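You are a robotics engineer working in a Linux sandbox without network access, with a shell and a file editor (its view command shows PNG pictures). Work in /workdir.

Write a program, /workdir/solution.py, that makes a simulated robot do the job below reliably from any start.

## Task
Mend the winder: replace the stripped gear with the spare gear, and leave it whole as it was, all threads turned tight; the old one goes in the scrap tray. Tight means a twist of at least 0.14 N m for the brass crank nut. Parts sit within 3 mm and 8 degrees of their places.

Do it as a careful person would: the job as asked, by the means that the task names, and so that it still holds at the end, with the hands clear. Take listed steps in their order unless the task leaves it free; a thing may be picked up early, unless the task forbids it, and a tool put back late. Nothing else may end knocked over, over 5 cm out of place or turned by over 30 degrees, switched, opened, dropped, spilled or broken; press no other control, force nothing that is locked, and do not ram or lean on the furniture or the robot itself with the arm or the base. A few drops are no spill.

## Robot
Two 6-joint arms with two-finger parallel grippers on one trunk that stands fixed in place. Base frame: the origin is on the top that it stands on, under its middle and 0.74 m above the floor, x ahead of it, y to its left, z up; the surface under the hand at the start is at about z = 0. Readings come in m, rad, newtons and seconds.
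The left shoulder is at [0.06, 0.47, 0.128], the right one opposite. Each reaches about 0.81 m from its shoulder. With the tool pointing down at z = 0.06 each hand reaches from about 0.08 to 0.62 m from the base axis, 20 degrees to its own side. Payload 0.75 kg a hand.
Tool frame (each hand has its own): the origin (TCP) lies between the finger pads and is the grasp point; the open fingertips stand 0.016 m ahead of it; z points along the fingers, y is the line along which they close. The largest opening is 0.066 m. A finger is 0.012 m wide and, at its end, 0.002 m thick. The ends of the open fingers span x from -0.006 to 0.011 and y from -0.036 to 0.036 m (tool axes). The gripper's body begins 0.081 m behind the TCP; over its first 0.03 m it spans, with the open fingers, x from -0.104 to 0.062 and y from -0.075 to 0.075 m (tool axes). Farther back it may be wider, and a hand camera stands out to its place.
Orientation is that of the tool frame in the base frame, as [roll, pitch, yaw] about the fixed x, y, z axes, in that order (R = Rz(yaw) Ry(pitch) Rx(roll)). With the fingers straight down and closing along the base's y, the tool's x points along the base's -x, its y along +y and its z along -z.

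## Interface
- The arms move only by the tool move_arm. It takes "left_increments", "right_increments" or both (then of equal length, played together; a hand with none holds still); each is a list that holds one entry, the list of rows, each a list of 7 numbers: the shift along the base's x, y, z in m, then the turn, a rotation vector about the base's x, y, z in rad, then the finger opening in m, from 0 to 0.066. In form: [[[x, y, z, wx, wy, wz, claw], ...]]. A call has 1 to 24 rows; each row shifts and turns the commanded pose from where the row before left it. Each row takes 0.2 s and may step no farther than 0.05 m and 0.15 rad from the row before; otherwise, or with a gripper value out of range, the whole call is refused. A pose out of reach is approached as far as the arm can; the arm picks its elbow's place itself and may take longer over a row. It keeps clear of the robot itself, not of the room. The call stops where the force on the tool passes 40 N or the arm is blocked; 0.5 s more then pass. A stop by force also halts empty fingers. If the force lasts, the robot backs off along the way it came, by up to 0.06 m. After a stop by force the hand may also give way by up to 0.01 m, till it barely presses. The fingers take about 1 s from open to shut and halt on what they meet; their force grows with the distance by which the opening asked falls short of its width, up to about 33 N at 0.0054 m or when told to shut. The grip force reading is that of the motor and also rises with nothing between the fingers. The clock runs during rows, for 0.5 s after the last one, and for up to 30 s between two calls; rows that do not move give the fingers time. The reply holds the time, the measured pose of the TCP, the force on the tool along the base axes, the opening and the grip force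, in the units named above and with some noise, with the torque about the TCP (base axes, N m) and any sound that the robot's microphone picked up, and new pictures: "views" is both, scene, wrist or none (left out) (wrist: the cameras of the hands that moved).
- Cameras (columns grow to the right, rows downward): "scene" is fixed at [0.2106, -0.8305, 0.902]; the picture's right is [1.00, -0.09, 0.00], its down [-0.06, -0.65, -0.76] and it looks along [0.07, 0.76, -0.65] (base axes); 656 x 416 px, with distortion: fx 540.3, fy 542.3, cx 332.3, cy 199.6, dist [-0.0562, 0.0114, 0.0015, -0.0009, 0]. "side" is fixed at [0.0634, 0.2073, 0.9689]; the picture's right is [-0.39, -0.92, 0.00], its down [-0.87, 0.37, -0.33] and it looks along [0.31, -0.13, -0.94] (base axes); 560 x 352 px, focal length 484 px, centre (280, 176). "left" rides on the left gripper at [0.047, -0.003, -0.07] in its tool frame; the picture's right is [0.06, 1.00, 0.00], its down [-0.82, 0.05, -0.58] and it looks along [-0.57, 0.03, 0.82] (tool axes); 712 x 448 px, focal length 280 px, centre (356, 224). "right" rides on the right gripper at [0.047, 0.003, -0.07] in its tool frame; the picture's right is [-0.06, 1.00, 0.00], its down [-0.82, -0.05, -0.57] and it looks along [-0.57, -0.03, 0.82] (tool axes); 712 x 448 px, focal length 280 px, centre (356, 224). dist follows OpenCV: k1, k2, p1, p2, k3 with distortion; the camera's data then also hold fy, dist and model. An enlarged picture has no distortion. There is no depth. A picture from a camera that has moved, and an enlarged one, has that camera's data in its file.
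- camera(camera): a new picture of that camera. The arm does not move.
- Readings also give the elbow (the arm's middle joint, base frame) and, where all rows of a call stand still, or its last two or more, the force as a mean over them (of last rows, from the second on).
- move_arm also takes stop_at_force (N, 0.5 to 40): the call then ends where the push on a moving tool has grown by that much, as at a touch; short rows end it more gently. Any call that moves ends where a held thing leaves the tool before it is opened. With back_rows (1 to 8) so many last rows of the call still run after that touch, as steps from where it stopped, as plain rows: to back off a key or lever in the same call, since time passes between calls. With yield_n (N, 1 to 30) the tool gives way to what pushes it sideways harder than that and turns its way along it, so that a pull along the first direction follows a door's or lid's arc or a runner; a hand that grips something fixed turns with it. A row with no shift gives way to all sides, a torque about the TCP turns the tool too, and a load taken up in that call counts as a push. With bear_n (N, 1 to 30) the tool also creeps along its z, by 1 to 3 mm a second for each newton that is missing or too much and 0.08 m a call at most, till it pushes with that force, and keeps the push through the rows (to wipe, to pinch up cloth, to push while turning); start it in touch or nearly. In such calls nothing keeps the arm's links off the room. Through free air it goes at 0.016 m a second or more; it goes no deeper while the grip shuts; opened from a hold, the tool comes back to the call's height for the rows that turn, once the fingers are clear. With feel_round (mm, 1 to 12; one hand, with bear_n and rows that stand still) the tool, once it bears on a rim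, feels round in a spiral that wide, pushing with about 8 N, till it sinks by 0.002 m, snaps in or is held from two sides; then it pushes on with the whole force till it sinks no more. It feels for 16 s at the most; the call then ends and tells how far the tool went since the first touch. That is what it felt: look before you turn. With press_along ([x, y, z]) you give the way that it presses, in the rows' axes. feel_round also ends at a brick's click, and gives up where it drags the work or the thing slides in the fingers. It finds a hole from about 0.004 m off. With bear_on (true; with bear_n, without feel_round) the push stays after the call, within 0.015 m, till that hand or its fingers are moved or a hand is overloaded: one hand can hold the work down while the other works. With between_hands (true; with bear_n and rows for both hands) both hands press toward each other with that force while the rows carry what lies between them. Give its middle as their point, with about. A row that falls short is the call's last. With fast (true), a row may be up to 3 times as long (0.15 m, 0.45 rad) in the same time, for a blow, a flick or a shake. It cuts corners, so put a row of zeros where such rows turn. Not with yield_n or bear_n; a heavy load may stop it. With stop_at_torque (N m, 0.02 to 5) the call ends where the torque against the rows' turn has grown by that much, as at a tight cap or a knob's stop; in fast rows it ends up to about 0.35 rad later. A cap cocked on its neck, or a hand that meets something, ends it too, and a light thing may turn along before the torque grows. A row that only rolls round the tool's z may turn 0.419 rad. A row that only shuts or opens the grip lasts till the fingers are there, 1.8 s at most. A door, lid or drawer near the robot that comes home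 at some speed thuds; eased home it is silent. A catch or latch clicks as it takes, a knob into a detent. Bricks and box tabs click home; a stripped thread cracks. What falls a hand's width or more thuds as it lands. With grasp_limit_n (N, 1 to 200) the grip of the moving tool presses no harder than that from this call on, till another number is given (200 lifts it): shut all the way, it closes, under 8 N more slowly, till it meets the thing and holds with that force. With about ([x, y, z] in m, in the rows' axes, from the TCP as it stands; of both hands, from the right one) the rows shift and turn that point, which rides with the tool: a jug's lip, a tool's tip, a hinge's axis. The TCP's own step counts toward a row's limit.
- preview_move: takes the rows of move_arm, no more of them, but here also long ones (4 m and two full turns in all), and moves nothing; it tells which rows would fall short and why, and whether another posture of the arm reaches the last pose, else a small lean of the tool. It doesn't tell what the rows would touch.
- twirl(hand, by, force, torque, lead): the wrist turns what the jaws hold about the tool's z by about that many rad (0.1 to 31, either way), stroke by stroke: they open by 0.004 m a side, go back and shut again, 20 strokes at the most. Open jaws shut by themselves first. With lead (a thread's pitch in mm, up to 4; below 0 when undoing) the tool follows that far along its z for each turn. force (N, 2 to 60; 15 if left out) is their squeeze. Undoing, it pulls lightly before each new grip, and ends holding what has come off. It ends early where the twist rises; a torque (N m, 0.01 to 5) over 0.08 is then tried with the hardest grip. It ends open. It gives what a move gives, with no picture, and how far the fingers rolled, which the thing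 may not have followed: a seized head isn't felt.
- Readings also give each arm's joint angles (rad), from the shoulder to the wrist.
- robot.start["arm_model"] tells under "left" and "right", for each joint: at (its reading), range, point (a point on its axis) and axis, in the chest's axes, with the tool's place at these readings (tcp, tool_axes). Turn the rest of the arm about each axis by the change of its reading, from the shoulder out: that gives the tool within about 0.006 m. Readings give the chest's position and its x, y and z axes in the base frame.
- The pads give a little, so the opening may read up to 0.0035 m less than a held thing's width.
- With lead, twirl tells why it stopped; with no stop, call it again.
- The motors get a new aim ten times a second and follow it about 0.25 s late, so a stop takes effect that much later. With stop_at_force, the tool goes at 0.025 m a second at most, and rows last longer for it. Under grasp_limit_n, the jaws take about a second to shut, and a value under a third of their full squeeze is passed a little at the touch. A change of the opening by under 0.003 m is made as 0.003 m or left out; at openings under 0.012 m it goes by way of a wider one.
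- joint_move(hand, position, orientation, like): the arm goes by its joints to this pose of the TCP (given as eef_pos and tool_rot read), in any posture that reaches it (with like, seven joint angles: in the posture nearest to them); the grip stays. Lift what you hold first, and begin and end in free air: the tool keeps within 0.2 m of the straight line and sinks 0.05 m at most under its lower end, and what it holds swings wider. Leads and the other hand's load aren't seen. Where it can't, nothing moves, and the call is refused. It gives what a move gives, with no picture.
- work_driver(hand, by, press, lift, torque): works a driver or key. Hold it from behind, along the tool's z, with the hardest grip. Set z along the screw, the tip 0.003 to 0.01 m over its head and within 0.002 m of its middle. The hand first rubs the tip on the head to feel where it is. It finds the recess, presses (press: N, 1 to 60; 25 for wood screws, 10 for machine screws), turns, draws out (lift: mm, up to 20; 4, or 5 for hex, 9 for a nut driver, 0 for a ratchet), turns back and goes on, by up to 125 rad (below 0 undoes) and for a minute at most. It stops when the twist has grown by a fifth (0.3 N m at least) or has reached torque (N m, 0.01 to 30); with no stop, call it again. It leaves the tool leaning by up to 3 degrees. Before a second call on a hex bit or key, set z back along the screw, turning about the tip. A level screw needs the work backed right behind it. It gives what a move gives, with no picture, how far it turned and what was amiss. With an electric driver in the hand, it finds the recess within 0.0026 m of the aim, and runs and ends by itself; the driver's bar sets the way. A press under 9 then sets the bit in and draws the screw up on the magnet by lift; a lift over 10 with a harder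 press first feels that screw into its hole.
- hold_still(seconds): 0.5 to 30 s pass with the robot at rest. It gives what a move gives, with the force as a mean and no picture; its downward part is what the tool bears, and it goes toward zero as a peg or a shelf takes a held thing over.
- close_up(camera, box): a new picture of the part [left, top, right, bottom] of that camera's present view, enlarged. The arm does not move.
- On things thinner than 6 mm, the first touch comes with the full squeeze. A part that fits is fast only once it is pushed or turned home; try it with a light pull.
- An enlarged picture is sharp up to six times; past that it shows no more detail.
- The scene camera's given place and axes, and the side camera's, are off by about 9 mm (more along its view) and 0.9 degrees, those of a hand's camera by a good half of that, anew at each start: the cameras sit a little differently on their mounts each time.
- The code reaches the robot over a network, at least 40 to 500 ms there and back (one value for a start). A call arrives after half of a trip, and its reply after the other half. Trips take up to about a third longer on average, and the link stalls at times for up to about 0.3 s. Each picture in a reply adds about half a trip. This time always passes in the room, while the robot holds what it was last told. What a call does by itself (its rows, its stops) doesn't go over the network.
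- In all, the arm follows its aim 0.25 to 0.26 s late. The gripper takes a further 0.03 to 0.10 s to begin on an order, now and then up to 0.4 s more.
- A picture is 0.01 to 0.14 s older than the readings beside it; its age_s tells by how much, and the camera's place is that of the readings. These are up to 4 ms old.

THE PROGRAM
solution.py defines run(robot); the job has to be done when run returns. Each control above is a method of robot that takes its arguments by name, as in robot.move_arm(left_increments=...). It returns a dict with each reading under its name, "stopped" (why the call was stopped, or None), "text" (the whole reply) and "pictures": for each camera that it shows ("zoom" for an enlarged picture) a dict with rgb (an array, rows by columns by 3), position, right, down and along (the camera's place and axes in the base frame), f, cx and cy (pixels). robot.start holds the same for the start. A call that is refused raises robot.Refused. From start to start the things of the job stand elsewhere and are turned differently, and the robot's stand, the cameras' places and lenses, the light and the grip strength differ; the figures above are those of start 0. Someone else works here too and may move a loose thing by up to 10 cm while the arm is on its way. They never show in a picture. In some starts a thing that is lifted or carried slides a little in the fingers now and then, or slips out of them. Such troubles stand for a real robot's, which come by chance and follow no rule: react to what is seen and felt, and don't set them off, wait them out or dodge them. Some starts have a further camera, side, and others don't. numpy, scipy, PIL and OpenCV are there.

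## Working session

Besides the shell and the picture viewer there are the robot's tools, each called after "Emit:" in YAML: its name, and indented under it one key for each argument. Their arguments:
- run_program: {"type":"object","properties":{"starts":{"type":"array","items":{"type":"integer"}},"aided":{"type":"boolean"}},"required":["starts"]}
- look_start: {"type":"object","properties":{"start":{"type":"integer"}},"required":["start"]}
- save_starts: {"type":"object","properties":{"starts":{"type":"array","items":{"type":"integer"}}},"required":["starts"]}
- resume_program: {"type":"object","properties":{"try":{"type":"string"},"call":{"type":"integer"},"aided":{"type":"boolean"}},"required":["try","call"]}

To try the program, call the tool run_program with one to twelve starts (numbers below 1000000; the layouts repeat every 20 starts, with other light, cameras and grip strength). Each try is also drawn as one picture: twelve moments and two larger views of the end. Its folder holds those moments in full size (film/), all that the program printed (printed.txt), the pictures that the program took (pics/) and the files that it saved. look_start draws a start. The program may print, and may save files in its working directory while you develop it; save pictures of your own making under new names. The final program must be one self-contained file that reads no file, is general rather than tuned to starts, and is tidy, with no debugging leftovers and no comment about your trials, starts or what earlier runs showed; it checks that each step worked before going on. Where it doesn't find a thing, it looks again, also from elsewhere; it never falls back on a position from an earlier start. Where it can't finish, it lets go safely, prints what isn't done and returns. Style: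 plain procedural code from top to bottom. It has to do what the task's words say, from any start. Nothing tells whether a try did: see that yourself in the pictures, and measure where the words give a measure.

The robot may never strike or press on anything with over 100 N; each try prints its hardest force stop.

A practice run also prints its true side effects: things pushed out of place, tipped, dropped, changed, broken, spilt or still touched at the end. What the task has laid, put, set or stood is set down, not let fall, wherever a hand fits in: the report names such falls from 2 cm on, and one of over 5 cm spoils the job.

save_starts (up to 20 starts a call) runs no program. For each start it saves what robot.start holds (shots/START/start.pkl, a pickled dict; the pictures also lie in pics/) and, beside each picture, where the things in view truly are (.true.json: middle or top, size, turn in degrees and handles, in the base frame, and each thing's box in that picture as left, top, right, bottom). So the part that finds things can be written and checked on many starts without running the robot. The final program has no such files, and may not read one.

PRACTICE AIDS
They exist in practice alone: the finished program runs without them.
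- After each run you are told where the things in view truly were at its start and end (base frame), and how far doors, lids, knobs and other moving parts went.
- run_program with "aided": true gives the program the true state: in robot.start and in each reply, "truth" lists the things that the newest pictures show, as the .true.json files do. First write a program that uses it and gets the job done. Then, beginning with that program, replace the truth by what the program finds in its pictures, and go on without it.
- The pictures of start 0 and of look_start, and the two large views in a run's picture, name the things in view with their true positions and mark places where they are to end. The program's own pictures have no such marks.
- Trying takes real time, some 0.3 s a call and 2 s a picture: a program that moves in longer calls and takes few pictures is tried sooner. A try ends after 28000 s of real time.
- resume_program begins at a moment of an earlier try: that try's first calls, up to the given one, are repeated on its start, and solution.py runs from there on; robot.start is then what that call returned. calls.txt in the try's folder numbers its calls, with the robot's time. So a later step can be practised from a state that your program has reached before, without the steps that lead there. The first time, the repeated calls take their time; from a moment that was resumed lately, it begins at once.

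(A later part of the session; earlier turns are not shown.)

View /workdir/tmp/m2.png

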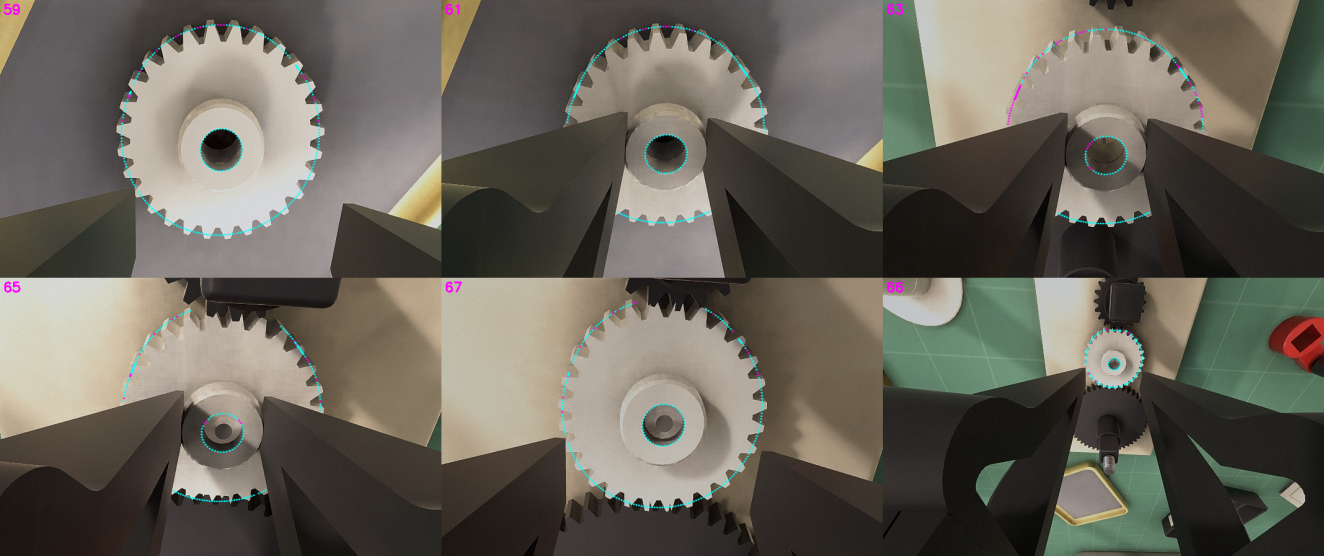

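View /workdir/tmp/m3.png

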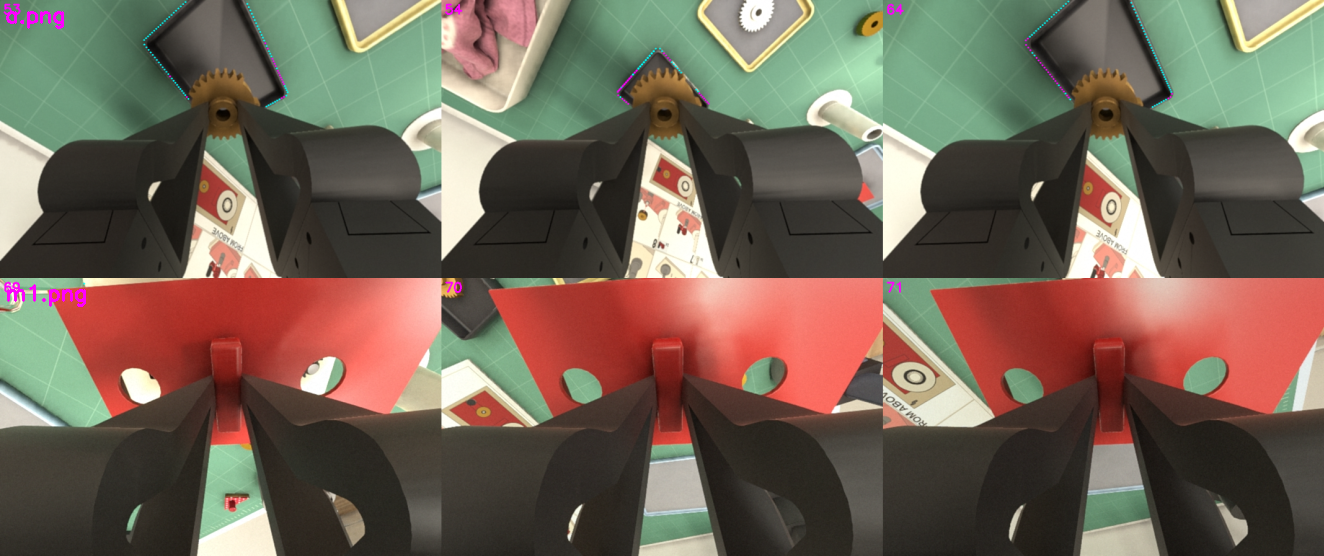

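```bash
cd /workdir; wc -l dev/p*.py; cat dev/build.py dev/dbg.py
```

```text
  326 dev/p1_geom.py
  286 dev/p2_arm.py
  217 dev/p3_model.py
  138 dev/p3_old.py
   57 dev/p4_parts.py
  158 dev/p5_room.py
  318 dev/p6_handle.py
  160 dev/p7_job.py
 1660 total
"""build.py final | dev [checkpoint.pkl [steps]] : writes ../solution.py"""
import sys,glob,re
mode=sys.argv[1]; out=''
for f in sorted(glob.glob('/workdir/dev/p[1-9]_*.py')):
    if 'old' in f: continue
    t=open(f).read(); out+=t.split('#---8<---\n')[1] if '#---8<---' in t else t
    out+='\n'
out=out.rstrip()+'\n'
if mode=='final':
    out=''.join(l for l in out.splitlines(True) if '#DEV' not in l)
else:
    out="import sys; sys.path.insert(0,'/workdir/dev')\nfrom dbg import note,keep,mm,checkpoint,restore,stat\nimport dbg,rec,traceback\n"+out
    if len(sys.argv)>2 and sys.argv[2].endswith('.py'):
        out+=open(sys.argv[2]).read()
    elif len(sys.argv)>2:
        n=int(re.search(r's(\d+)\.pkl',sys.argv[2]).group(1)); count=int(sys.argv[3]) if len(sys.argv)>3 else 99
        out+=f'''
def run(robot):
    robot=rec.Rec(robot,{n}); shop,first=restore(robot,{sys.argv[2]!r})
    steps=steps_of(shop); k=[s[0] for s in steps].index(first)
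    for name,*step in steps[k:k+{count}]:
        checkpoint(shop,name); persist(shop,*step)
    checkpoint(shop,'end')
    if {count}==99:
        for arm in shop.arms: withdraw(shop,arm)
'''
    else:
        out+='''
_run=run
def run(robot):
    robot=rec.Rec(robot); _run(robot); note('END',f'sim {robot.t:.0f} wall {dbg.time.time()-dbg.T0:.0f}')
'''
open('/workdir/solution.py','w').write(out); print(len(out.splitlines()),'lines')
"""dev helpers used inside runs"""
import pickle,os,numpy as np,cv2,time
from scipy.spatial.transform import Rotation
N=[0]; ROBOT=[None]; OUT=[None]; T0=time.time()
def note(*a):
    if ROBOT[0] is None: print(*a); return
    if OUT[0] is None: OUT[0]=open('out.txt','w')
    print(f'{ROBOT[0].n} v{N[0]}',*a,file=OUT[0],flush=True)
def mm(T):
    T=np.asarray(T)
    v=np.r_[T[:3,3]*1000,np.degrees(Rotation.from_matrix(T[:3,:3]).as_euler('xyz'))] if T.ndim==2 else np.r_[T[:3]*1000,np.degrees(T[3:])]
    return '['+' '.join(f'{x:.1f}' for x in v[:3])+' |'+''.join(f' {x:.1f}' for x in v[3:])+']'
def keep(view,tag=None):
    if ROBOT[0] is None: return view
    if tag is None:
        import inspect
        st=[f.function for f in inspect.stack(0)[1:6]]; tag=[f for f in st if f not in('look','enlarge','look_closely','sight_part')][0]+'Z'*(st[0]=='enlarge')
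    os.makedirs('views',exist_ok=True); N[0]+=1
    d={k:v for k,v in vars(view).items() if k!='soft'}
    d['rgb']=cv2.imencode('.png',d['rgb'])[1]
    if SHOP[0] is not None: d['things']={k:(v.T.copy(),v.place) for k,v in vars(SHOP[0]).items() if hasattr(v,'solids')}
    pickle.dump(d,open(f'views/{N[0]:03d}_{tag.replace(" ","")}.pkl','wb')); return view
SHOP=[None]
def loadview(path):
    from types import SimpleNamespace
    d=pickle.load(open(path,'rb'))
    if d['rgb'].ndim<3: d['rgb']=cv2.imdecode(d['rgb'],1)
    d['soft']=cv2.GaussianBlur(d['rgb'].astype(np.float32),(0,0),0.8)
    return SimpleNamespace(**d)
def checkpoint(shop,name):
    SHOP[0]=shop
    if ROBOT[0] is None: return
    note('==',name,f'sim {ROBOT[0].t:.0f} wall {time.time()-T0:.0f}')
    for a in shop.arms: a.robot=None
    pickle.dump((shop,name),open(f's{ROBOT[0].n}.pkl','wb'))
    for a in shop.arms: a.robot=ROBOT[0]
def restore(robot,path):
    """the saved shop, with the present shapes and facts"""
    from p4_parts import make_things
    shop,name=pickle.load(open(path,'rb'))
    for a in shop.arms: a.robot=robot
    for k,t in vars(make_things()).items():
        if hasattr(shop,k): vars(getattr(shop,k)).update({f:v for f,v in vars(t).items() if f not in('T','place')})
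        else: setattr(shop,k,t)
    SHOP[0]=shop
    return shop,name
def save_state(arms,extra=None,name='state'):
    pickle.dump(([{k:v for k,v in vars(a).items() if k!='robot'} for a in arms],extra),open(name+'.pkl','wb'))
def load_state(robot,path):
    from types import SimpleNamespace
    A,extra=pickle.load(open(path,'rb'))
    return [SimpleNamespace(robot=robot,**a) for a in A],extra

def stat(arm,path,mark,way,learn,relax,dwell):
    if ROBOT[0] is None: return
    import inspect
    with open('stat.pkl','ab') as f: pickle.dump(dict(n=ROBOT[0].n,arm=arm.name,q0=path[0],rows=len(path),mark=mark,way=way,q=arm.q,learn=learn,relax=relax,dwell=dwell,held=arm.held and arm.held.name,by=[x.function for x in inspect.stack(0)[2:5]]),f)
```

```bash
cd /workdir; cat dev/p1_geom.py dev/p2_arm.py
```

```text
import itertools
from types import SimpleNamespace as Record

import cv2
import numpy as np
from scipy.ndimage import map_coordinates
from scipy.spatial.transform import Rotation


class Failed(Exception):
    """A step that cannot be completed."""


class Mishap(Exception):
    """A step that went wrong and can be tried again."""


# ---------------------------------------------------------------- geometry

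UP = np.array([0.0, 0.0, 1.0])


def turn(rotvec):
    return Rotation.from_rotvec(rotvec).as_matrix()


def pose(rot, pos):
    T = np.eye(4)
    T[:3, :3], T[:3, 3] = rot, pos
    return T


def upright(x=0.0, y=0.0, z=0.0, yaw=0.0):
    return pose(turn(UP * yaw), [x, y, z])


def inv(T):
    return pose(T[:3, :3].T, -T[:3, :3].T @ T[:3, 3])


def apply(T, points):
    return np.asarray(points) @ T[:3, :3].T + T[:3, 3]


def apply_each(poses, points):
    return np.einsum('nab,mb->nma', poses[:, :3, :3], points) + poses[:, None, :3, 3]


def gap(A, B):
    """The shift and the turn that take pose B to pose A."""
    return np.r_[A[:3, 3] - B[:3, 3], Rotation.from_matrix(A[:3, :3] @ B[:3, :3].T).as_rotvec()]


def moved(T, step):
    return pose(turn(step[3:]) @ T[:3, :3], T[:3, 3] + step[:3])


def raised(T, dz):
    return pose(T[:3, :3], T[:3, 3] + UP * dz)


def yaw_of(T):
    return np.arctan2(T[1, 0], T[0, 0])


def tilt_of(T):
    return np.arccos(min(1.0, abs(T[2, 2])))


def wrap(angle, period=2 * np.pi):
    return (angle + period / 2) % period - period / 2


def norm(v):
    return float(np.linalg.norm(v))


def unit(v):
    return v / np.maximum(np.linalg.norm(v, axis=-1, keepdims=True), 1e-12)


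def fingers_down(point, heading, lean=0.0):
    """A hand pose with the fingers down and the hand's camera looking toward the heading."""
    return pose(Rotation.from_euler('xyz', [np.pi, lean, np.pi + heading]).as_matrix(), point)


def heading_of(hand_pose):
    return np.arctan2(-hand_pose[..., 0, 1], hand_pose[..., 1, 1])


# ---------------------------------------------------------------- pictures

def given_pose(picture):
    u, _, vt = np.linalg.svd(np.column_stack([picture[k] for k in ('right', 'down', 'along')]))
    return pose(u @ vt, picture['position'])


def make_view(picture, T, opening=None, grip=None):
    """A picture without distortion, with its camera's pose and, for a hand camera, the fingers' pose in it."""
    rgb, f = np.asarray(picture['rgb']), picture['f']
    centre = np.array([picture['cx'], picture['cy']]) - 0.5
    if picture.get('dist') is not None:
        lens = np.array([[f, 0, centre[0]], [0, picture.get('fy', f), centre[1]], [0, 0, 1]])
        ideal = np.array([[f, 0, centre[0]], [0, f, centre[1]], [0, 0, 1]])
        rgb = cv2.undistort(rgb, lens, np.asarray(picture['dist'], float), None, ideal)
    return Record(rgb=rgb, soft=cv2.GaussianBlur(rgb.astype(np.float32), (0, 0), 0.8), f=f, centre=centre,
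                  T=T, opening=opening, grip=grip, exact=False)


def project(view, points):
    c = apply(inv(view.T), points)
    return view.centre + view.f * c[..., :2] / np.maximum(c[..., 2:], 1e-3)


def rays(view, pixels):
    """Directions, in the camera's frame, of the rays through these pixels."""
    pixels = np.atleast_2d(pixels)
    return np.column_stack([(pixels - view.centre) / view.f, np.ones(len(pixels))])


def on_level(view, pixels, z):
    d = rays(view, pixels) @ view.T[:3, :3].T
    return view.T[:3, 3] + d * ((z - view.T[2, 3]) / np.minimum(d[:, 2], -1e-3))[:, None]


def sample(image, pixels):
    flat = pixels.reshape(-1, 2)
    values = [map_coordinates(image[..., c], [flat[:, 1], flat[:, 0]], order=1, mode='nearest') for c in range(3)]
    return np.stack(values, -1).reshape(pixels.shape[:-1] + (3,))


def inside(view, pixels, margin=0):
    h, w = view.rgb.shape[:2]
    return np.all((pixels >= margin) & (pixels <= np.array([w, h]) - 1 - margin), axis=-1)


# ---------------------------------------------------------------- the camera's true pose, from the mat's grid

GRID = 0.05


def is_mat(colours):
    r, g, b = colours[..., 0], colours[..., 1], colours[..., 2]
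    return (g > 1.08 * r + 2) & (g > 1.05 * b) & (g > 45)


def grid_marks(view):
    """Rays to points on the mat's thin lines, and the lines' directions in the picture."""
    mat = is_mat(cv2.GaussianBlur(view.soft, (0, 0), 1.3)).astype(np.uint8)
    mat = cv2.erode(mat, np.ones((9, 9), np.uint8), borderValue=0) > 0
    if mat.sum() < 2000:
        return np.zeros((0, 3)), np.zeros((0, 3))
    grey = cv2.GaussianBlur(np.log(view.soft @ np.float32([0.45, 0.35, 0.2]) + 10), (0, 0), 1.15)
    gy, gx = np.gradient(grey)
    gxy, gxx = np.gradient(gx)
    gyy = np.gradient(gy, axis=0)
    angle = 0.5 * np.arctan2(-2 * cv2.GaussianBlur(gxy, (0, 0), 2), cv2.GaussianBlur(gyy - gxx, (0, 0), 2))
    nx, ny = np.cos(angle), np.sin(angle)
    bend = -(gxx * nx * nx + 2 * gxy * nx * ny + gyy * ny * ny)
    off = (gx * nx + gy * ny) / np.maximum(bend, 1e-9)
    keep = mat & (bend > max(4.5 * np.median(np.abs(bend[mat])), 0.0015))
    keep &= (np.abs(off * nx) < 0.55) & (np.abs(off * ny) < 0.55)
    _, label, stats, _ = cv2.connectedComponentsWithStats(keep.astype(np.uint8))
    keep &= (stats[:, cv2.CC_STAT_AREA] >= 8)[label]
    y, x = np.nonzero(keep)
    nx, ny, off = nx[keep], ny[keep], off[keep]
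    return rays(view, np.column_stack([x + off * nx, y + off * ny])), np.column_stack([-ny, nx, 0 * nx])


def marks_on_mat(T, marks, along):
    """Where the marks lie on the mat, the axis (0 or 1) on which each one's line is fixed, and which are usable."""
    d, t = marks @ T[:3, :3].T, along @ T[:3, :3].T
    fall = np.minimum(d[:, 2], -0.25)
    points = T[:3, 3] - d * (T[2, 3] / fall)[:, None]
    t = np.abs(unit(t - d * (t[:, 2] / fall)[:, None]))
    return points, (t[:, 0] > t[:, 1]).astype(int), (d[:, 2] < -0.25) & (t[:, :2].min(1) < 0.3)


def grid_search(guess, marks, along, phase):
    """A rough camera pose: the turn from the lines' directions, height and place from their spacing."""
    rot, planes, rows = guess[:3, :3], unit(np.cross(marks, along)), np.arange(len(marks))
    for scale in (0.12, 0.08, 0.05, 0.04, 0.03, 0.03):
        normals = planes @ rot.T
        axis = np.argmin(np.abs(normals[:, :2]), 1)
        miss, J = normals[rows, axis], np.cross(normals, np.eye(3)[axis])
        weight = 1 / (1 + (miss / scale) ** 2) ** 2
        rot = turn(-np.linalg.solve(J.T @ (J * weight[:, None]) + np.eye(3), J.T @ (weight * miss))) @ rot
    few = slice(None, None, max(1, len(marks) // 500))
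    heights = guess[2, 3] + np.arange(-0.03, 0.031, 0.002)
    best, found = -1, guess
    for a in np.radians([-2, -1, 0, 1, 2]):
        for b in np.radians([-2, -1, 0, 1, 2]):
            trial = turn([a, b, 0]) @ rot
            points, axis, ok = marks_on_mat(pose(trial, UP), marks[few], along[few])
            ok &= np.hypot(points[:, 0], points[:, 1]) < 1.6
            waves = np.array([np.exp(2j * np.pi / GRID * np.outer(heights, points[ok & (axis == k), k])).sum(1)
                              for k in (0, 1)])
            i = np.argmax(np.abs(waves).sum(0))
            if np.abs(waves[:, i]).sum() > best:
                best = np.abs(waves[:, i]).sum()
                xy = phase - np.angle(waves[:, i]) * GRID / (2 * np.pi)
                found = pose(trial, [*(guess[:2, 3] + wrap(xy - guess[:2, 3], GRID)), heights[i]])
    return found


def grid_fit(view, T, marks, along, phase):
    """The camera pose that lays the marks on the grid, the weight of that fit and the share of marks that fit."""
    rows = np.arange(len(marks))
    for scale in (4, 3, 2, 1.5, 1, 0.7, 0.7, 0.5):
        points, axis, ok = marks_on_mat(T, marks, along)
        points[rows, axis] -= wrap(points[rows, axis] - phase[axis], GRID)
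        line, d = np.eye(3)[1 - axis], marks @ T[:3, :3].T
        normals = np.cross(points - T[:3, 3], line)
        pixels = view.f / np.linalg.norm((normals @ T[:3, :3])[:, :2], axis=1)
        miss = pixels * np.sum(normals * d, 1)
        J = pixels[:, None] * np.column_stack([np.cross(d, line), np.cross(d, normals)])
        weight = ok / (1 + (miss / scale) ** 2) ** 2
        info = J.T @ (J * weight[:, None]) + np.diag([1e4] * 3 + [1e3] * 3)
        T = moved(T, -np.linalg.solve(info, J.T @ (weight * miss)))
    return T, info, np.mean(ok & (np.abs(miss) < 1))


def grid_pose(view, phase):
    """The camera's true pose near view.T and its covariance, or None where too little of the grid shows."""
    marks, along = grid_marks(view)
    if len(marks) < 150:
        return None
    T, info, share = grid_fit(view, view.T, marks, along, phase)
    if share < 0.7:
        other = grid_fit(view, grid_search(view.T, marks, along, phase), marks, along, phase)
        if other[2] > share + 0.05:
            T, info, share = other
    T[:2, 3] = view.T[:2, 3] + wrap(T[:2, 3] - view.T[:2, 3], GRID)
    return (T, 2.0 * np.linalg.inv(info)) if share > 0.5 else None


# ---------------------------------------------------------------- the fingers in a hand camera's picture
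# The grip frame has the tool's axes and lies on the last joint's axis, level with the very ends of the fingers.

FINGER = np.array([[0.0138, 0.0160, -0.03], [0.0083, 0.0015, 0], [0.0083, -0.0001, 0],
                   [-0.0017, -0.0001, 0], [-0.0124, 0.0029, -0.03]])


def finger_outline(opening, side):
    return (FINGER + [0, opening / 2, 0]) * [1, side, 1]


def behind_fingers(view, pixels, margin=2.5):
    hidden = np.zeros(pixels.shape[:-1], bool)
    if view.grip is not None:
        for side in (-1, 1):
            outline = project(view, apply(view.T @ view.grip, finger_outline(view.opening, side)))
            within = np.ones_like(hidden)
            for a, b in zip(outline[:-1], outline[1:]):
                within &= (pixels - a) @ unit(np.array([b[1] - a[1], a[0] - b[0]])) * side > -margin
            hidden |= within
    return hidden


def peak(response, reach):
    """The offset and height of the highest point in each row, for rows sampled every half pixel."""
    rows = np.arange(len(response))
    i = np.clip(np.argmax(response, 1), 1, response.shape[1] - 2)
    a, b, c = response[rows, i - 1], response[rows, i], response[rows, i + 1]
    offset = (i + np.clip(0.5 * (a - c) / np.minimum(a - 2 * b + c, -1e-6), -1, 1)) / 2 - reach
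    return offset, np.where((b >= a) & (b >= c), b, 0)


def slopes(view, pixels, normals, reach):
    """The change of colour along each normal, every half pixel from -reach to reach."""
    steps = np.arange(-2 * reach - 1, 2 * reach + 2) / 2
    profile = sample(view.soft, pixels[:, None] + steps[:, None] * normals[:, None])
    return profile[:, 2:] - profile[:, :-2]


def edge_normals(view, points, tangents):
    pixels = project(view, points)
    along = unit(project(view, points + 1e-4 * tangents) - pixels)
    return pixels, np.column_stack([-along[:, 1], along[:, 0]])


def edge_rows(view, points, normals, centre):
    """How far each point moves along its normal in the picture, for a shift and a turn about the centre."""
    c = apply(inv(view.T), points)
    push = np.column_stack([normals, -np.sum(normals * c[:, :2], 1) / c[:, 2]]) * (view.f / c[:, 2:])
    push = push @ view.T[:3, :3].T
    return np.column_stack([push, np.cross(points - centre, push)])


def fit_grip(views, nominal):
    """The grip frame in the camera's frame, from the fingers' dark outline, and the share of it that fits."""
    def outline(view):
        points, tangents = [], []
        for side in (-1, 1):
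            corners = finger_outline(view.opening, side)
            for a, b, count in zip(corners[:-1], corners[1:], (30, 1, 14, 30)):
                points.append(a + np.outer(np.linspace(0, 1, count + 2)[1:-1], b - a))
                tangents.append(np.tile(unit(b - a) * side, (count, 1)))
        return np.vstack(points), np.vstack(tangents)

    def contrast(grip):
        total = 0
        for view, (points, tangents) in zip(views, outlines):
            pixels, normals = edge_normals(view, apply(grip, points), tangents @ grip[:3, :3].T)
            light = sample(view.soft, np.stack([pixels + 4 * normals, pixels - 4 * normals])).max(-1)
            total += np.clip(light[0] - light[1], -60, 60).sum()
        return total

    views = [Record(**{**vars(view), 'T': np.eye(4)}) for view in views]
    outlines = [outline(view) for view in views]
    across, deep = np.arange(-0.016, 0.0161, 0.002), np.arange(-0.024, 0.0241, 0.006)
    grip = max((pose(nominal[:3, :3], nominal[:3, 3] + [x, y, z]) for x in across for y in across for z in deep),
               key=contrast)
    firm = np.diag(1 / np.array([0.01] * 3 + [0.01] * 3) ** 2)
    for reach in (10, 10, 6, 4, 3, 3, 2):
        info, pull, fits = firm.copy(), firm @ gap(nominal, grip), []
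        for view, (points, tangents) in zip(views, outlines):
            points = apply(grip, points)
            pixels, normals = edge_normals(view, points, tangents @ grip[:3, :3].T)
            offset, strength = peak(slopes(view, pixels, normals, reach).mean(-1), reach)
            weight = (strength > 5) * inside(view, pixels, 2) / (1 + (4 * offset / reach) ** 2) ** 2
            J = edge_rows(view, points, normals, grip[:3, 3])
            info, pull = info + J.T @ (J * weight[:, None]), pull + J.T @ (weight * offset)
            fits.append((strength > 5) & (np.abs(offset) < 0.8))
        grip = moved(grip, np.linalg.solve(info, pull))
    return grip, np.mean(np.concatenate(fits))
from p1_geom import *
from dbg import note, keep, mm, checkpoint, stat
#---8<---

# ---------------------------------------------------------------- the arms
# The motors' readings are some millimetres and degrees off. Every hand picture that shows the grid refines a
# linear model of that error. Each joint sags under the arm's weight and stops short of its command by its
# friction; the commands make up for both, and end in the middle of the friction's band, where nothing creeps.

JOINTS = [0, 1, 3, 4, 5, 6]
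TIP = upright(0.0, 0.0, 0.016)
WIDE = 0.066
WRIST = 0.216
LONGEST = 0.592
FRICTION = np.array([2.3, 15, 6, 2.3, 4, 3]) * 1e-3
SCATTER = np.array([0.6] * 3 + [2.0] * 3) * 1e-3
SAG = np.array([0, 0.052, 0.02, 0, 0, 0])
ERROR_SIZE = np.array([0.025] * 6 + [0.002] * 3 + [0.01] * 3 + [0.008] * 3 + [0.008] * 3 + [0.04] * 4)
ERROR_DRIFT = np.array([0] * 6 + [1e-4] * 3 + [4e-4] * 3 + [0] * 10)


def tool_reading(reply, name):
    return pose(Rotation.from_euler('xyz', reply[name + '_tool_rot']).as_matrix(), reply[name + '_eef_pos'])


def make_arm(robot, name, mat):
    start = robot.start
    model, chest = start['arm_model'][name], pose(np.transpose(start['chest axes']), start['chest position'])
    tool = pose(chest[:3, :3] @ np.transpose(model['tool_axes']), apply(chest, model['tcp']))
    arm = Record(robot=robot, name=name, mat=mat, zero=np.array(model['at'])[JOINTS], zero_tool=tool,
                 limits=np.array(model['range'])[JOINTS], points=apply(chest, model['point'])[JOINTS],
                 axes=unit(np.array(model['axis'])[JOINTS] @ chest[:3, :3].T),
                 claw=WIDE, error=np.zeros(len(ERROR_SIZE)), doubt=np.diag(ERROR_SIZE ** 2), held=None, hold=None,
                 mount=inv(tool_reading(start, name)) @ given_pose(start['pictures'][name]))
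    arm.grip = inv(arm.mount) @ TIP
    take_readings(arm, start)
    arm.command = chain(arm, at_rest(arm, arm.q))[0]
    return arm


def chain(arm, q):
    """The tool's pose as read at these joint angles, and each joint's place and axis."""
    T, points, axes = np.eye(4), [], []
    for point, axis, rot in zip(arm.points, arm.axes, turn(arm.axes * (q - arm.zero)[:, None])):
        points.append(apply(T, point))
        axes.append(T[:3, :3] @ axis)
        T = T @ pose(rot, point - rot @ point)
    return T @ arm.zero_tool, np.array(points), np.array(axes)


def jacobian(points, axes, at):
    return np.vstack([np.cross(axes, at - points).T, axes.T])


def at_rest(arm, q):
    """The joint command under which the arm would rest at q if it had no friction."""
    _, points, axes = chain(arm, q)
    return q - SAG * np.sum(np.cross(points[4] - points, -UP) * axes, 1)


def error_terms(T, points, axes):
    """How the grip's pose answers to joint offsets, the hand's and the stand's seat, and the links' sag."""
    J, rot, none = jacobian(points, axes, T[:3, 3]), T[:3, :3], np.zeros((3, 3))
    lever = np.sum(np.cross((points[4] + T[:3, 3]) / 2 - points, -UP) * axes, 1)
    return np.hstack([J, np.block([[rot, none], [none, rot]]), np.eye(6)[:, :3],
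                      jacobian(np.zeros((3, 3)), np.eye(3), T[:3, 3]), (J * lever)[:, 1:5]])


def true_grip(arm, q):
    T, points, axes = chain(arm, q)
    T = T @ TIP
    return moved(T, error_terms(T, points, axes) @ arm.error), points, axes


def solve_joints(arm, goal, q, forward=true_grip):
    """Joint angles near q that bring the grip (or, with forward=chain, the tool as read) to the goal."""
    for _ in range(60):
        T, points, axes = forward(arm, q)
        miss, J = gap(goal, T), jacobian(points, axes, T[:3, 3])
        if np.abs(miss).max() < 2e-5:
            break
        step = np.linalg.solve(J.T @ J + 1e-5 * np.eye(6), J.T @ miss)
        q = q + step * min(1.0, 0.3 / np.abs(step).max())
    return q


def take_readings(arm, reply):
    arm.q = solve_joints(arm, tool_reading(reply, arm.name), np.array(reply[arm.name + '_joint angles'])[JOINTS], chain)
    arm.opening = reply[arm.name + '_grip_width']


def grip_pose(arm):
    return true_grip(arm, arm.q)[0]


def learn_error(arm, camera, covariance):
    T, points, axes = chain(arm, arm.q)
    T, seen = T @ TIP, camera @ arm.grip
    lever = np.eye(6)
    lever[:3, 3:] = np.cross(np.eye(3), seen[:3, 3] - camera[:3, 3]).T
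    noise = lever @ covariance @ lever.T + np.diag([1.5e-4] * 3 + [8e-4] * 3) ** 2
    terms, doubt = error_terms(T, points, axes), arm.doubt + np.diag(ERROR_DRIFT ** 2)
    spread, news = terms @ doubt @ terms.T + noise, gap(seen, T) - terms @ arm.error
    if news @ np.linalg.solve(spread, news) > 400:
        arm.doubt = doubt + np.diag(10 * ERROR_DRIFT) ** 2
        return False
    gain = doubt @ terms.T @ np.linalg.inv(spread)
    arm.error, arm.doubt = arm.error + gain @ news, doubt - gain @ terms @ doubt
    return True


def hand_view(arm, reply):
    """The hand camera's picture in a reply, with the camera's true pose."""
    picture = reply['pictures'][arm.name]
    view = make_view(picture, grip_pose(arm) @ inv(arm.grip), arm.opening, arm.grip)
    found = grid_pose(view, arm.mat.phase)
    if found is not None and learn_error(arm, *found):
        sharp = np.diag(found[1])[:3].max() < 3e-4 ** 2
        view.T, view.exact = found[0] if sharp else grip_pose(arm) @ inv(arm.grip), True
    view.given = given_pose(picture)
    return view


def look(arm):
    view = hand_view(arm, send(arm, [arm.command], views='wrist'))
    if arm.held is not None:
        arm.held.T = view.T @ arm.grip @ arm.hold
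    keep(view)  #DEV
    return view


def enlarge(arm, view, point, size):
    """An enlarged picture of what lies within size of the point, the hand not having moved since the view."""
    h, w = view.rgb.shape[:2]
    half = np.array([w / h, 1.0]) * np.clip(view.f * size / apply(inv(view.T), point)[2], h / 12, h / 2.2)
    middle = np.clip(project(view, point), half, np.array([w, h]) - half)
    box = [int(round(v)) for v in np.r_[middle - half, middle + half]]
    picture = arm.robot.close_up(camera=arm.name, box=box)['pictures']['zoom']
    return keep(make_view(picture, view.T @ inv(view.given) @ given_pose(picture), view.opening, view.grip))  #DEV
    return make_view(picture, view.T @ inv(view.given) @ given_pose(picture), view.opening, view.grip)


def send(arm, commands, claws=None, **options):
    """Play these commanded tool poses, one a row."""
    claws = [arm.claw] * len(commands) if claws is None else claws
    rows, previous = [], arm.command
    for command, claw in zip(commands, claws):
        step = gap(command, previous)
        rolling = norm(step[:3]) < 1e-6 and norm(np.cross(step[3:], command[:3, 2])) < 1e-4
        parts = int(max(norm(step[:3]) / 0.048, norm(step[3:]) / (0.41 if rolling else 0.145))) + 1
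        for left in range(parts, 0, -1):
            row = (step / parts if rolling else gap(command, arm.command) / left)
            row = np.r_[row[:3].round(4), row[3:].round(3)]
            rows.append([*map(float, row), float(np.clip(claw, 0, WIDE))])
            arm.command = moved(arm.command, row)
        previous = command
    arm.claw = claws[-1]
    for first in range(0, len(rows), 24):
        reply = arm.robot.move_arm(**{arm.name + '_increments': [rows[first:first + 24]]}, **options)
        take_readings(arm, reply)
        if reply['stopped']:
            arm.command = tool_reading(reply, arm.name)
            raise Mishap(f'the {arm.name} arm was stopped: {reply["stopped"]}')
        if arm.held is not None and arm.opening < arm.held.width - 0.005:
            raise Mishap(f'the {arm.held.name} has left the fingers')
    return reply


def span(arm, T):
    """How far the wrist lies from the shoulder in this grip pose, or in each of these."""
    return np.linalg.norm(T[..., :3, 3] - WRIST * T[..., :3, 2] - arm.points[1], axis=-1)


def bearing(arm, T):
    return np.arctan2(T[..., 1, 3] - arm.points[1][1], T[..., 0, 3] - arm.points[1][0])


def twist(arm, T):
    """The last joint's turn in this grip pose."""
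    return wrap(heading_of(T) - bearing(arm, T))


def within_reach(arm, T):
    """The pose, leaning outward if the arm would be too short for it."""
    axis = np.cross(T[:3, 3] - arm.points[1], UP)
    for lean in np.arange(0, 0.7, 0.004):
        leaning = pose(turn(unit(axis) * lean) @ T[:3, :3], T[:3, 3])
        if span(arm, leaning) < LONGEST:
            return leaning
    raise Failed(f'the {arm.name} arm cannot reach {T[:3, 3].round(2)}')


def line_of_poses(arm, start, goal, step):
    """Poses along the straight line to the goal, turning the way that the last joint allows."""
    spin = wrap(bearing(arm, goal) - bearing(arm, start)) + twist(arm, goal) - twist(arm, start)
    rest = gap(goal, pose(turn(UP * spin) @ start[:3, :3], start[:3, 3]))
    count = int(max(norm(rest[:3]) / step, (abs(spin) + norm(rest[3:])) / min(0.13, 12 * step))) + 1
    return np.array([pose(turn(UP * spin * (s - 1)) @ turn(rest[3:] * s) @ turn(UP * spin) @ start[:3, :3],
                          start[:3, 3] + s * rest[:3]) for s in np.arange(1, count + 1) / count])


def follow(arm, path, learn=True, relax=True, dwell=1, least=0.001, **options):
    """Take the joints along the path, and from where they end learn how far the command has drifted."""
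    mark, way, orders = path[0], np.zeros(6), []
    for i, q in enumerate(path[1:]):
        ahead = path[min(i + 3, len(path) - 1)] - mark
        going = np.abs(ahead) > least
        way = np.where(going, np.sign(ahead), way)
        if i == 0:
            orders.append(at_rest(arm, mark) + way * FRICTION)
        mark = np.where(going, q, mark)
        orders.append(at_rest(arm, mark) + way * FRICTION)
    orders += orders[-1:] * dwell + [at_rest(arm, mark)] * relax
    reply = send(arm, [chain(arm, order)[0] for order in orders], **options)
    stat(arm, path, mark, way, learn, relax, dwell)  #DEV
    if learn:
        miss, went = arm.q - mark, (arm.q - path[0]) * way
        band = np.where(way == 0, FRICTION, 0)
        drift = np.where((way == 0) | (went > 0.002), 0.5, 0.8) * (miss - np.clip(miss, -band, band))
        arm.command = chain(arm, orders[-1] + drift)[0]
    return reply


def move(arm, goal, step=0.025, **options):
    """Take the grip straight to the goal, by at most step a row."""
    path = [arm.q]
    for T in line_of_poses(arm, grip_pose(arm), goal, step):
        path.append(solve_joints(arm, within_reach(arm, T), path[-1]))
    return follow(arm, np.array(path), **options)


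def settle(arm, goal, across=0.0006, height=0.001, angle=0.015, tries=8):
    """Bring the grip this near to the goal, stirring as few joints as will do."""
    goal, allowed = within_reach(arm, goal), np.array([across, across, height] + [angle] * 3)
    for _ in range(tries):
        T, points, axes = true_grip(arm, arm.q)
        miss, J = gap(goal, T) / allowed, jacobian(points, axes, T[:3, 3])
        if max(norm(miss[:2]), abs(miss[2]), norm(miss[3:])) < 1:
            return True
        scatter, best = np.linalg.solve(J, np.diag(SCATTER)), None
        for used in map(np.array, itertools.product((False, True), repeat=6)):
            A = J * used / allowed[:, None]
            change = np.linalg.solve(A.T @ A + np.eye(6), A.T @ miss)
            left = np.abs(miss - A @ change)
            cost = np.sum((A @ scatter) ** 2) + np.sum(left ** 2) + 60 * np.sum(np.maximum(left - 0.55, 0))
            if used.any() and (best is None or cost < best[0]):
                best = cost, change
        follow(arm, np.array([arm.q, arm.q + best[1]]), least=1e-5)
    return False


def swing(arm, q, dz):
    """The joint angles after the shoulder alone has raised the grip by dz."""
    T, points, axes = true_grip(arm, q)
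    return q + np.eye(6)[1] * dz / jacobian(points, axes, T[:3, 3])[2, 1]


def over(arm, goal, height):
    """The pose from which the shoulder alone lowers the grip by height to the goal."""
    return true_grip(arm, swing(arm, solve_joints(arm, within_reach(arm, goal), arm.q), height))[0]


def dip(arm, angle=0.022):
    """Lower the grip by the shoulder alone, which presses gently and straight; tells whether it went."""
    before, step = arm.q, unit(swing(arm, arm.q, -0.01) - arm.q) * angle
    follow(arm, np.linspace(before, before + step, 4), learn=False, least=1e-5)
    note('  dip', angle, round((arm.q - before) @ step / angle ** 2, 2), round(grip_pose(arm)[2, 3] * 1e3, 1))  #DEV
    return (arm.q - before) @ step > 0.3 * angle ** 2


def set_fingers(arm, opening, **options):
    return send(arm, [arm.command] * 2, [opening] * 2, **options)


def calibrate_hands(arms):
    """Find each hand's fingers in its camera, and tie the mat's grid to the base frame."""
    waves = np.zeros(2, complex)
    for arm in arms:
        picture = arm.robot.start['pictures'][arm.name]
        arm.grip, share = fit_grip([make_view(picture, np.eye(4), arm.opening)], arm.grip)
        view = make_view(picture, grip_pose(arm) @ inv(arm.grip))
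        found = grid_pose(view, np.zeros(2))
        if found is not None:
            waves += np.exp(2j * np.pi / GRID * gap(grip_pose(arm), found[0] @ arm.grip)[:2])
    arms[0].mat.phase = np.angle(waves) * GRID / (2 * np.pi)
    return [hand_view(arm, arm.robot.start) for arm in arms]
```

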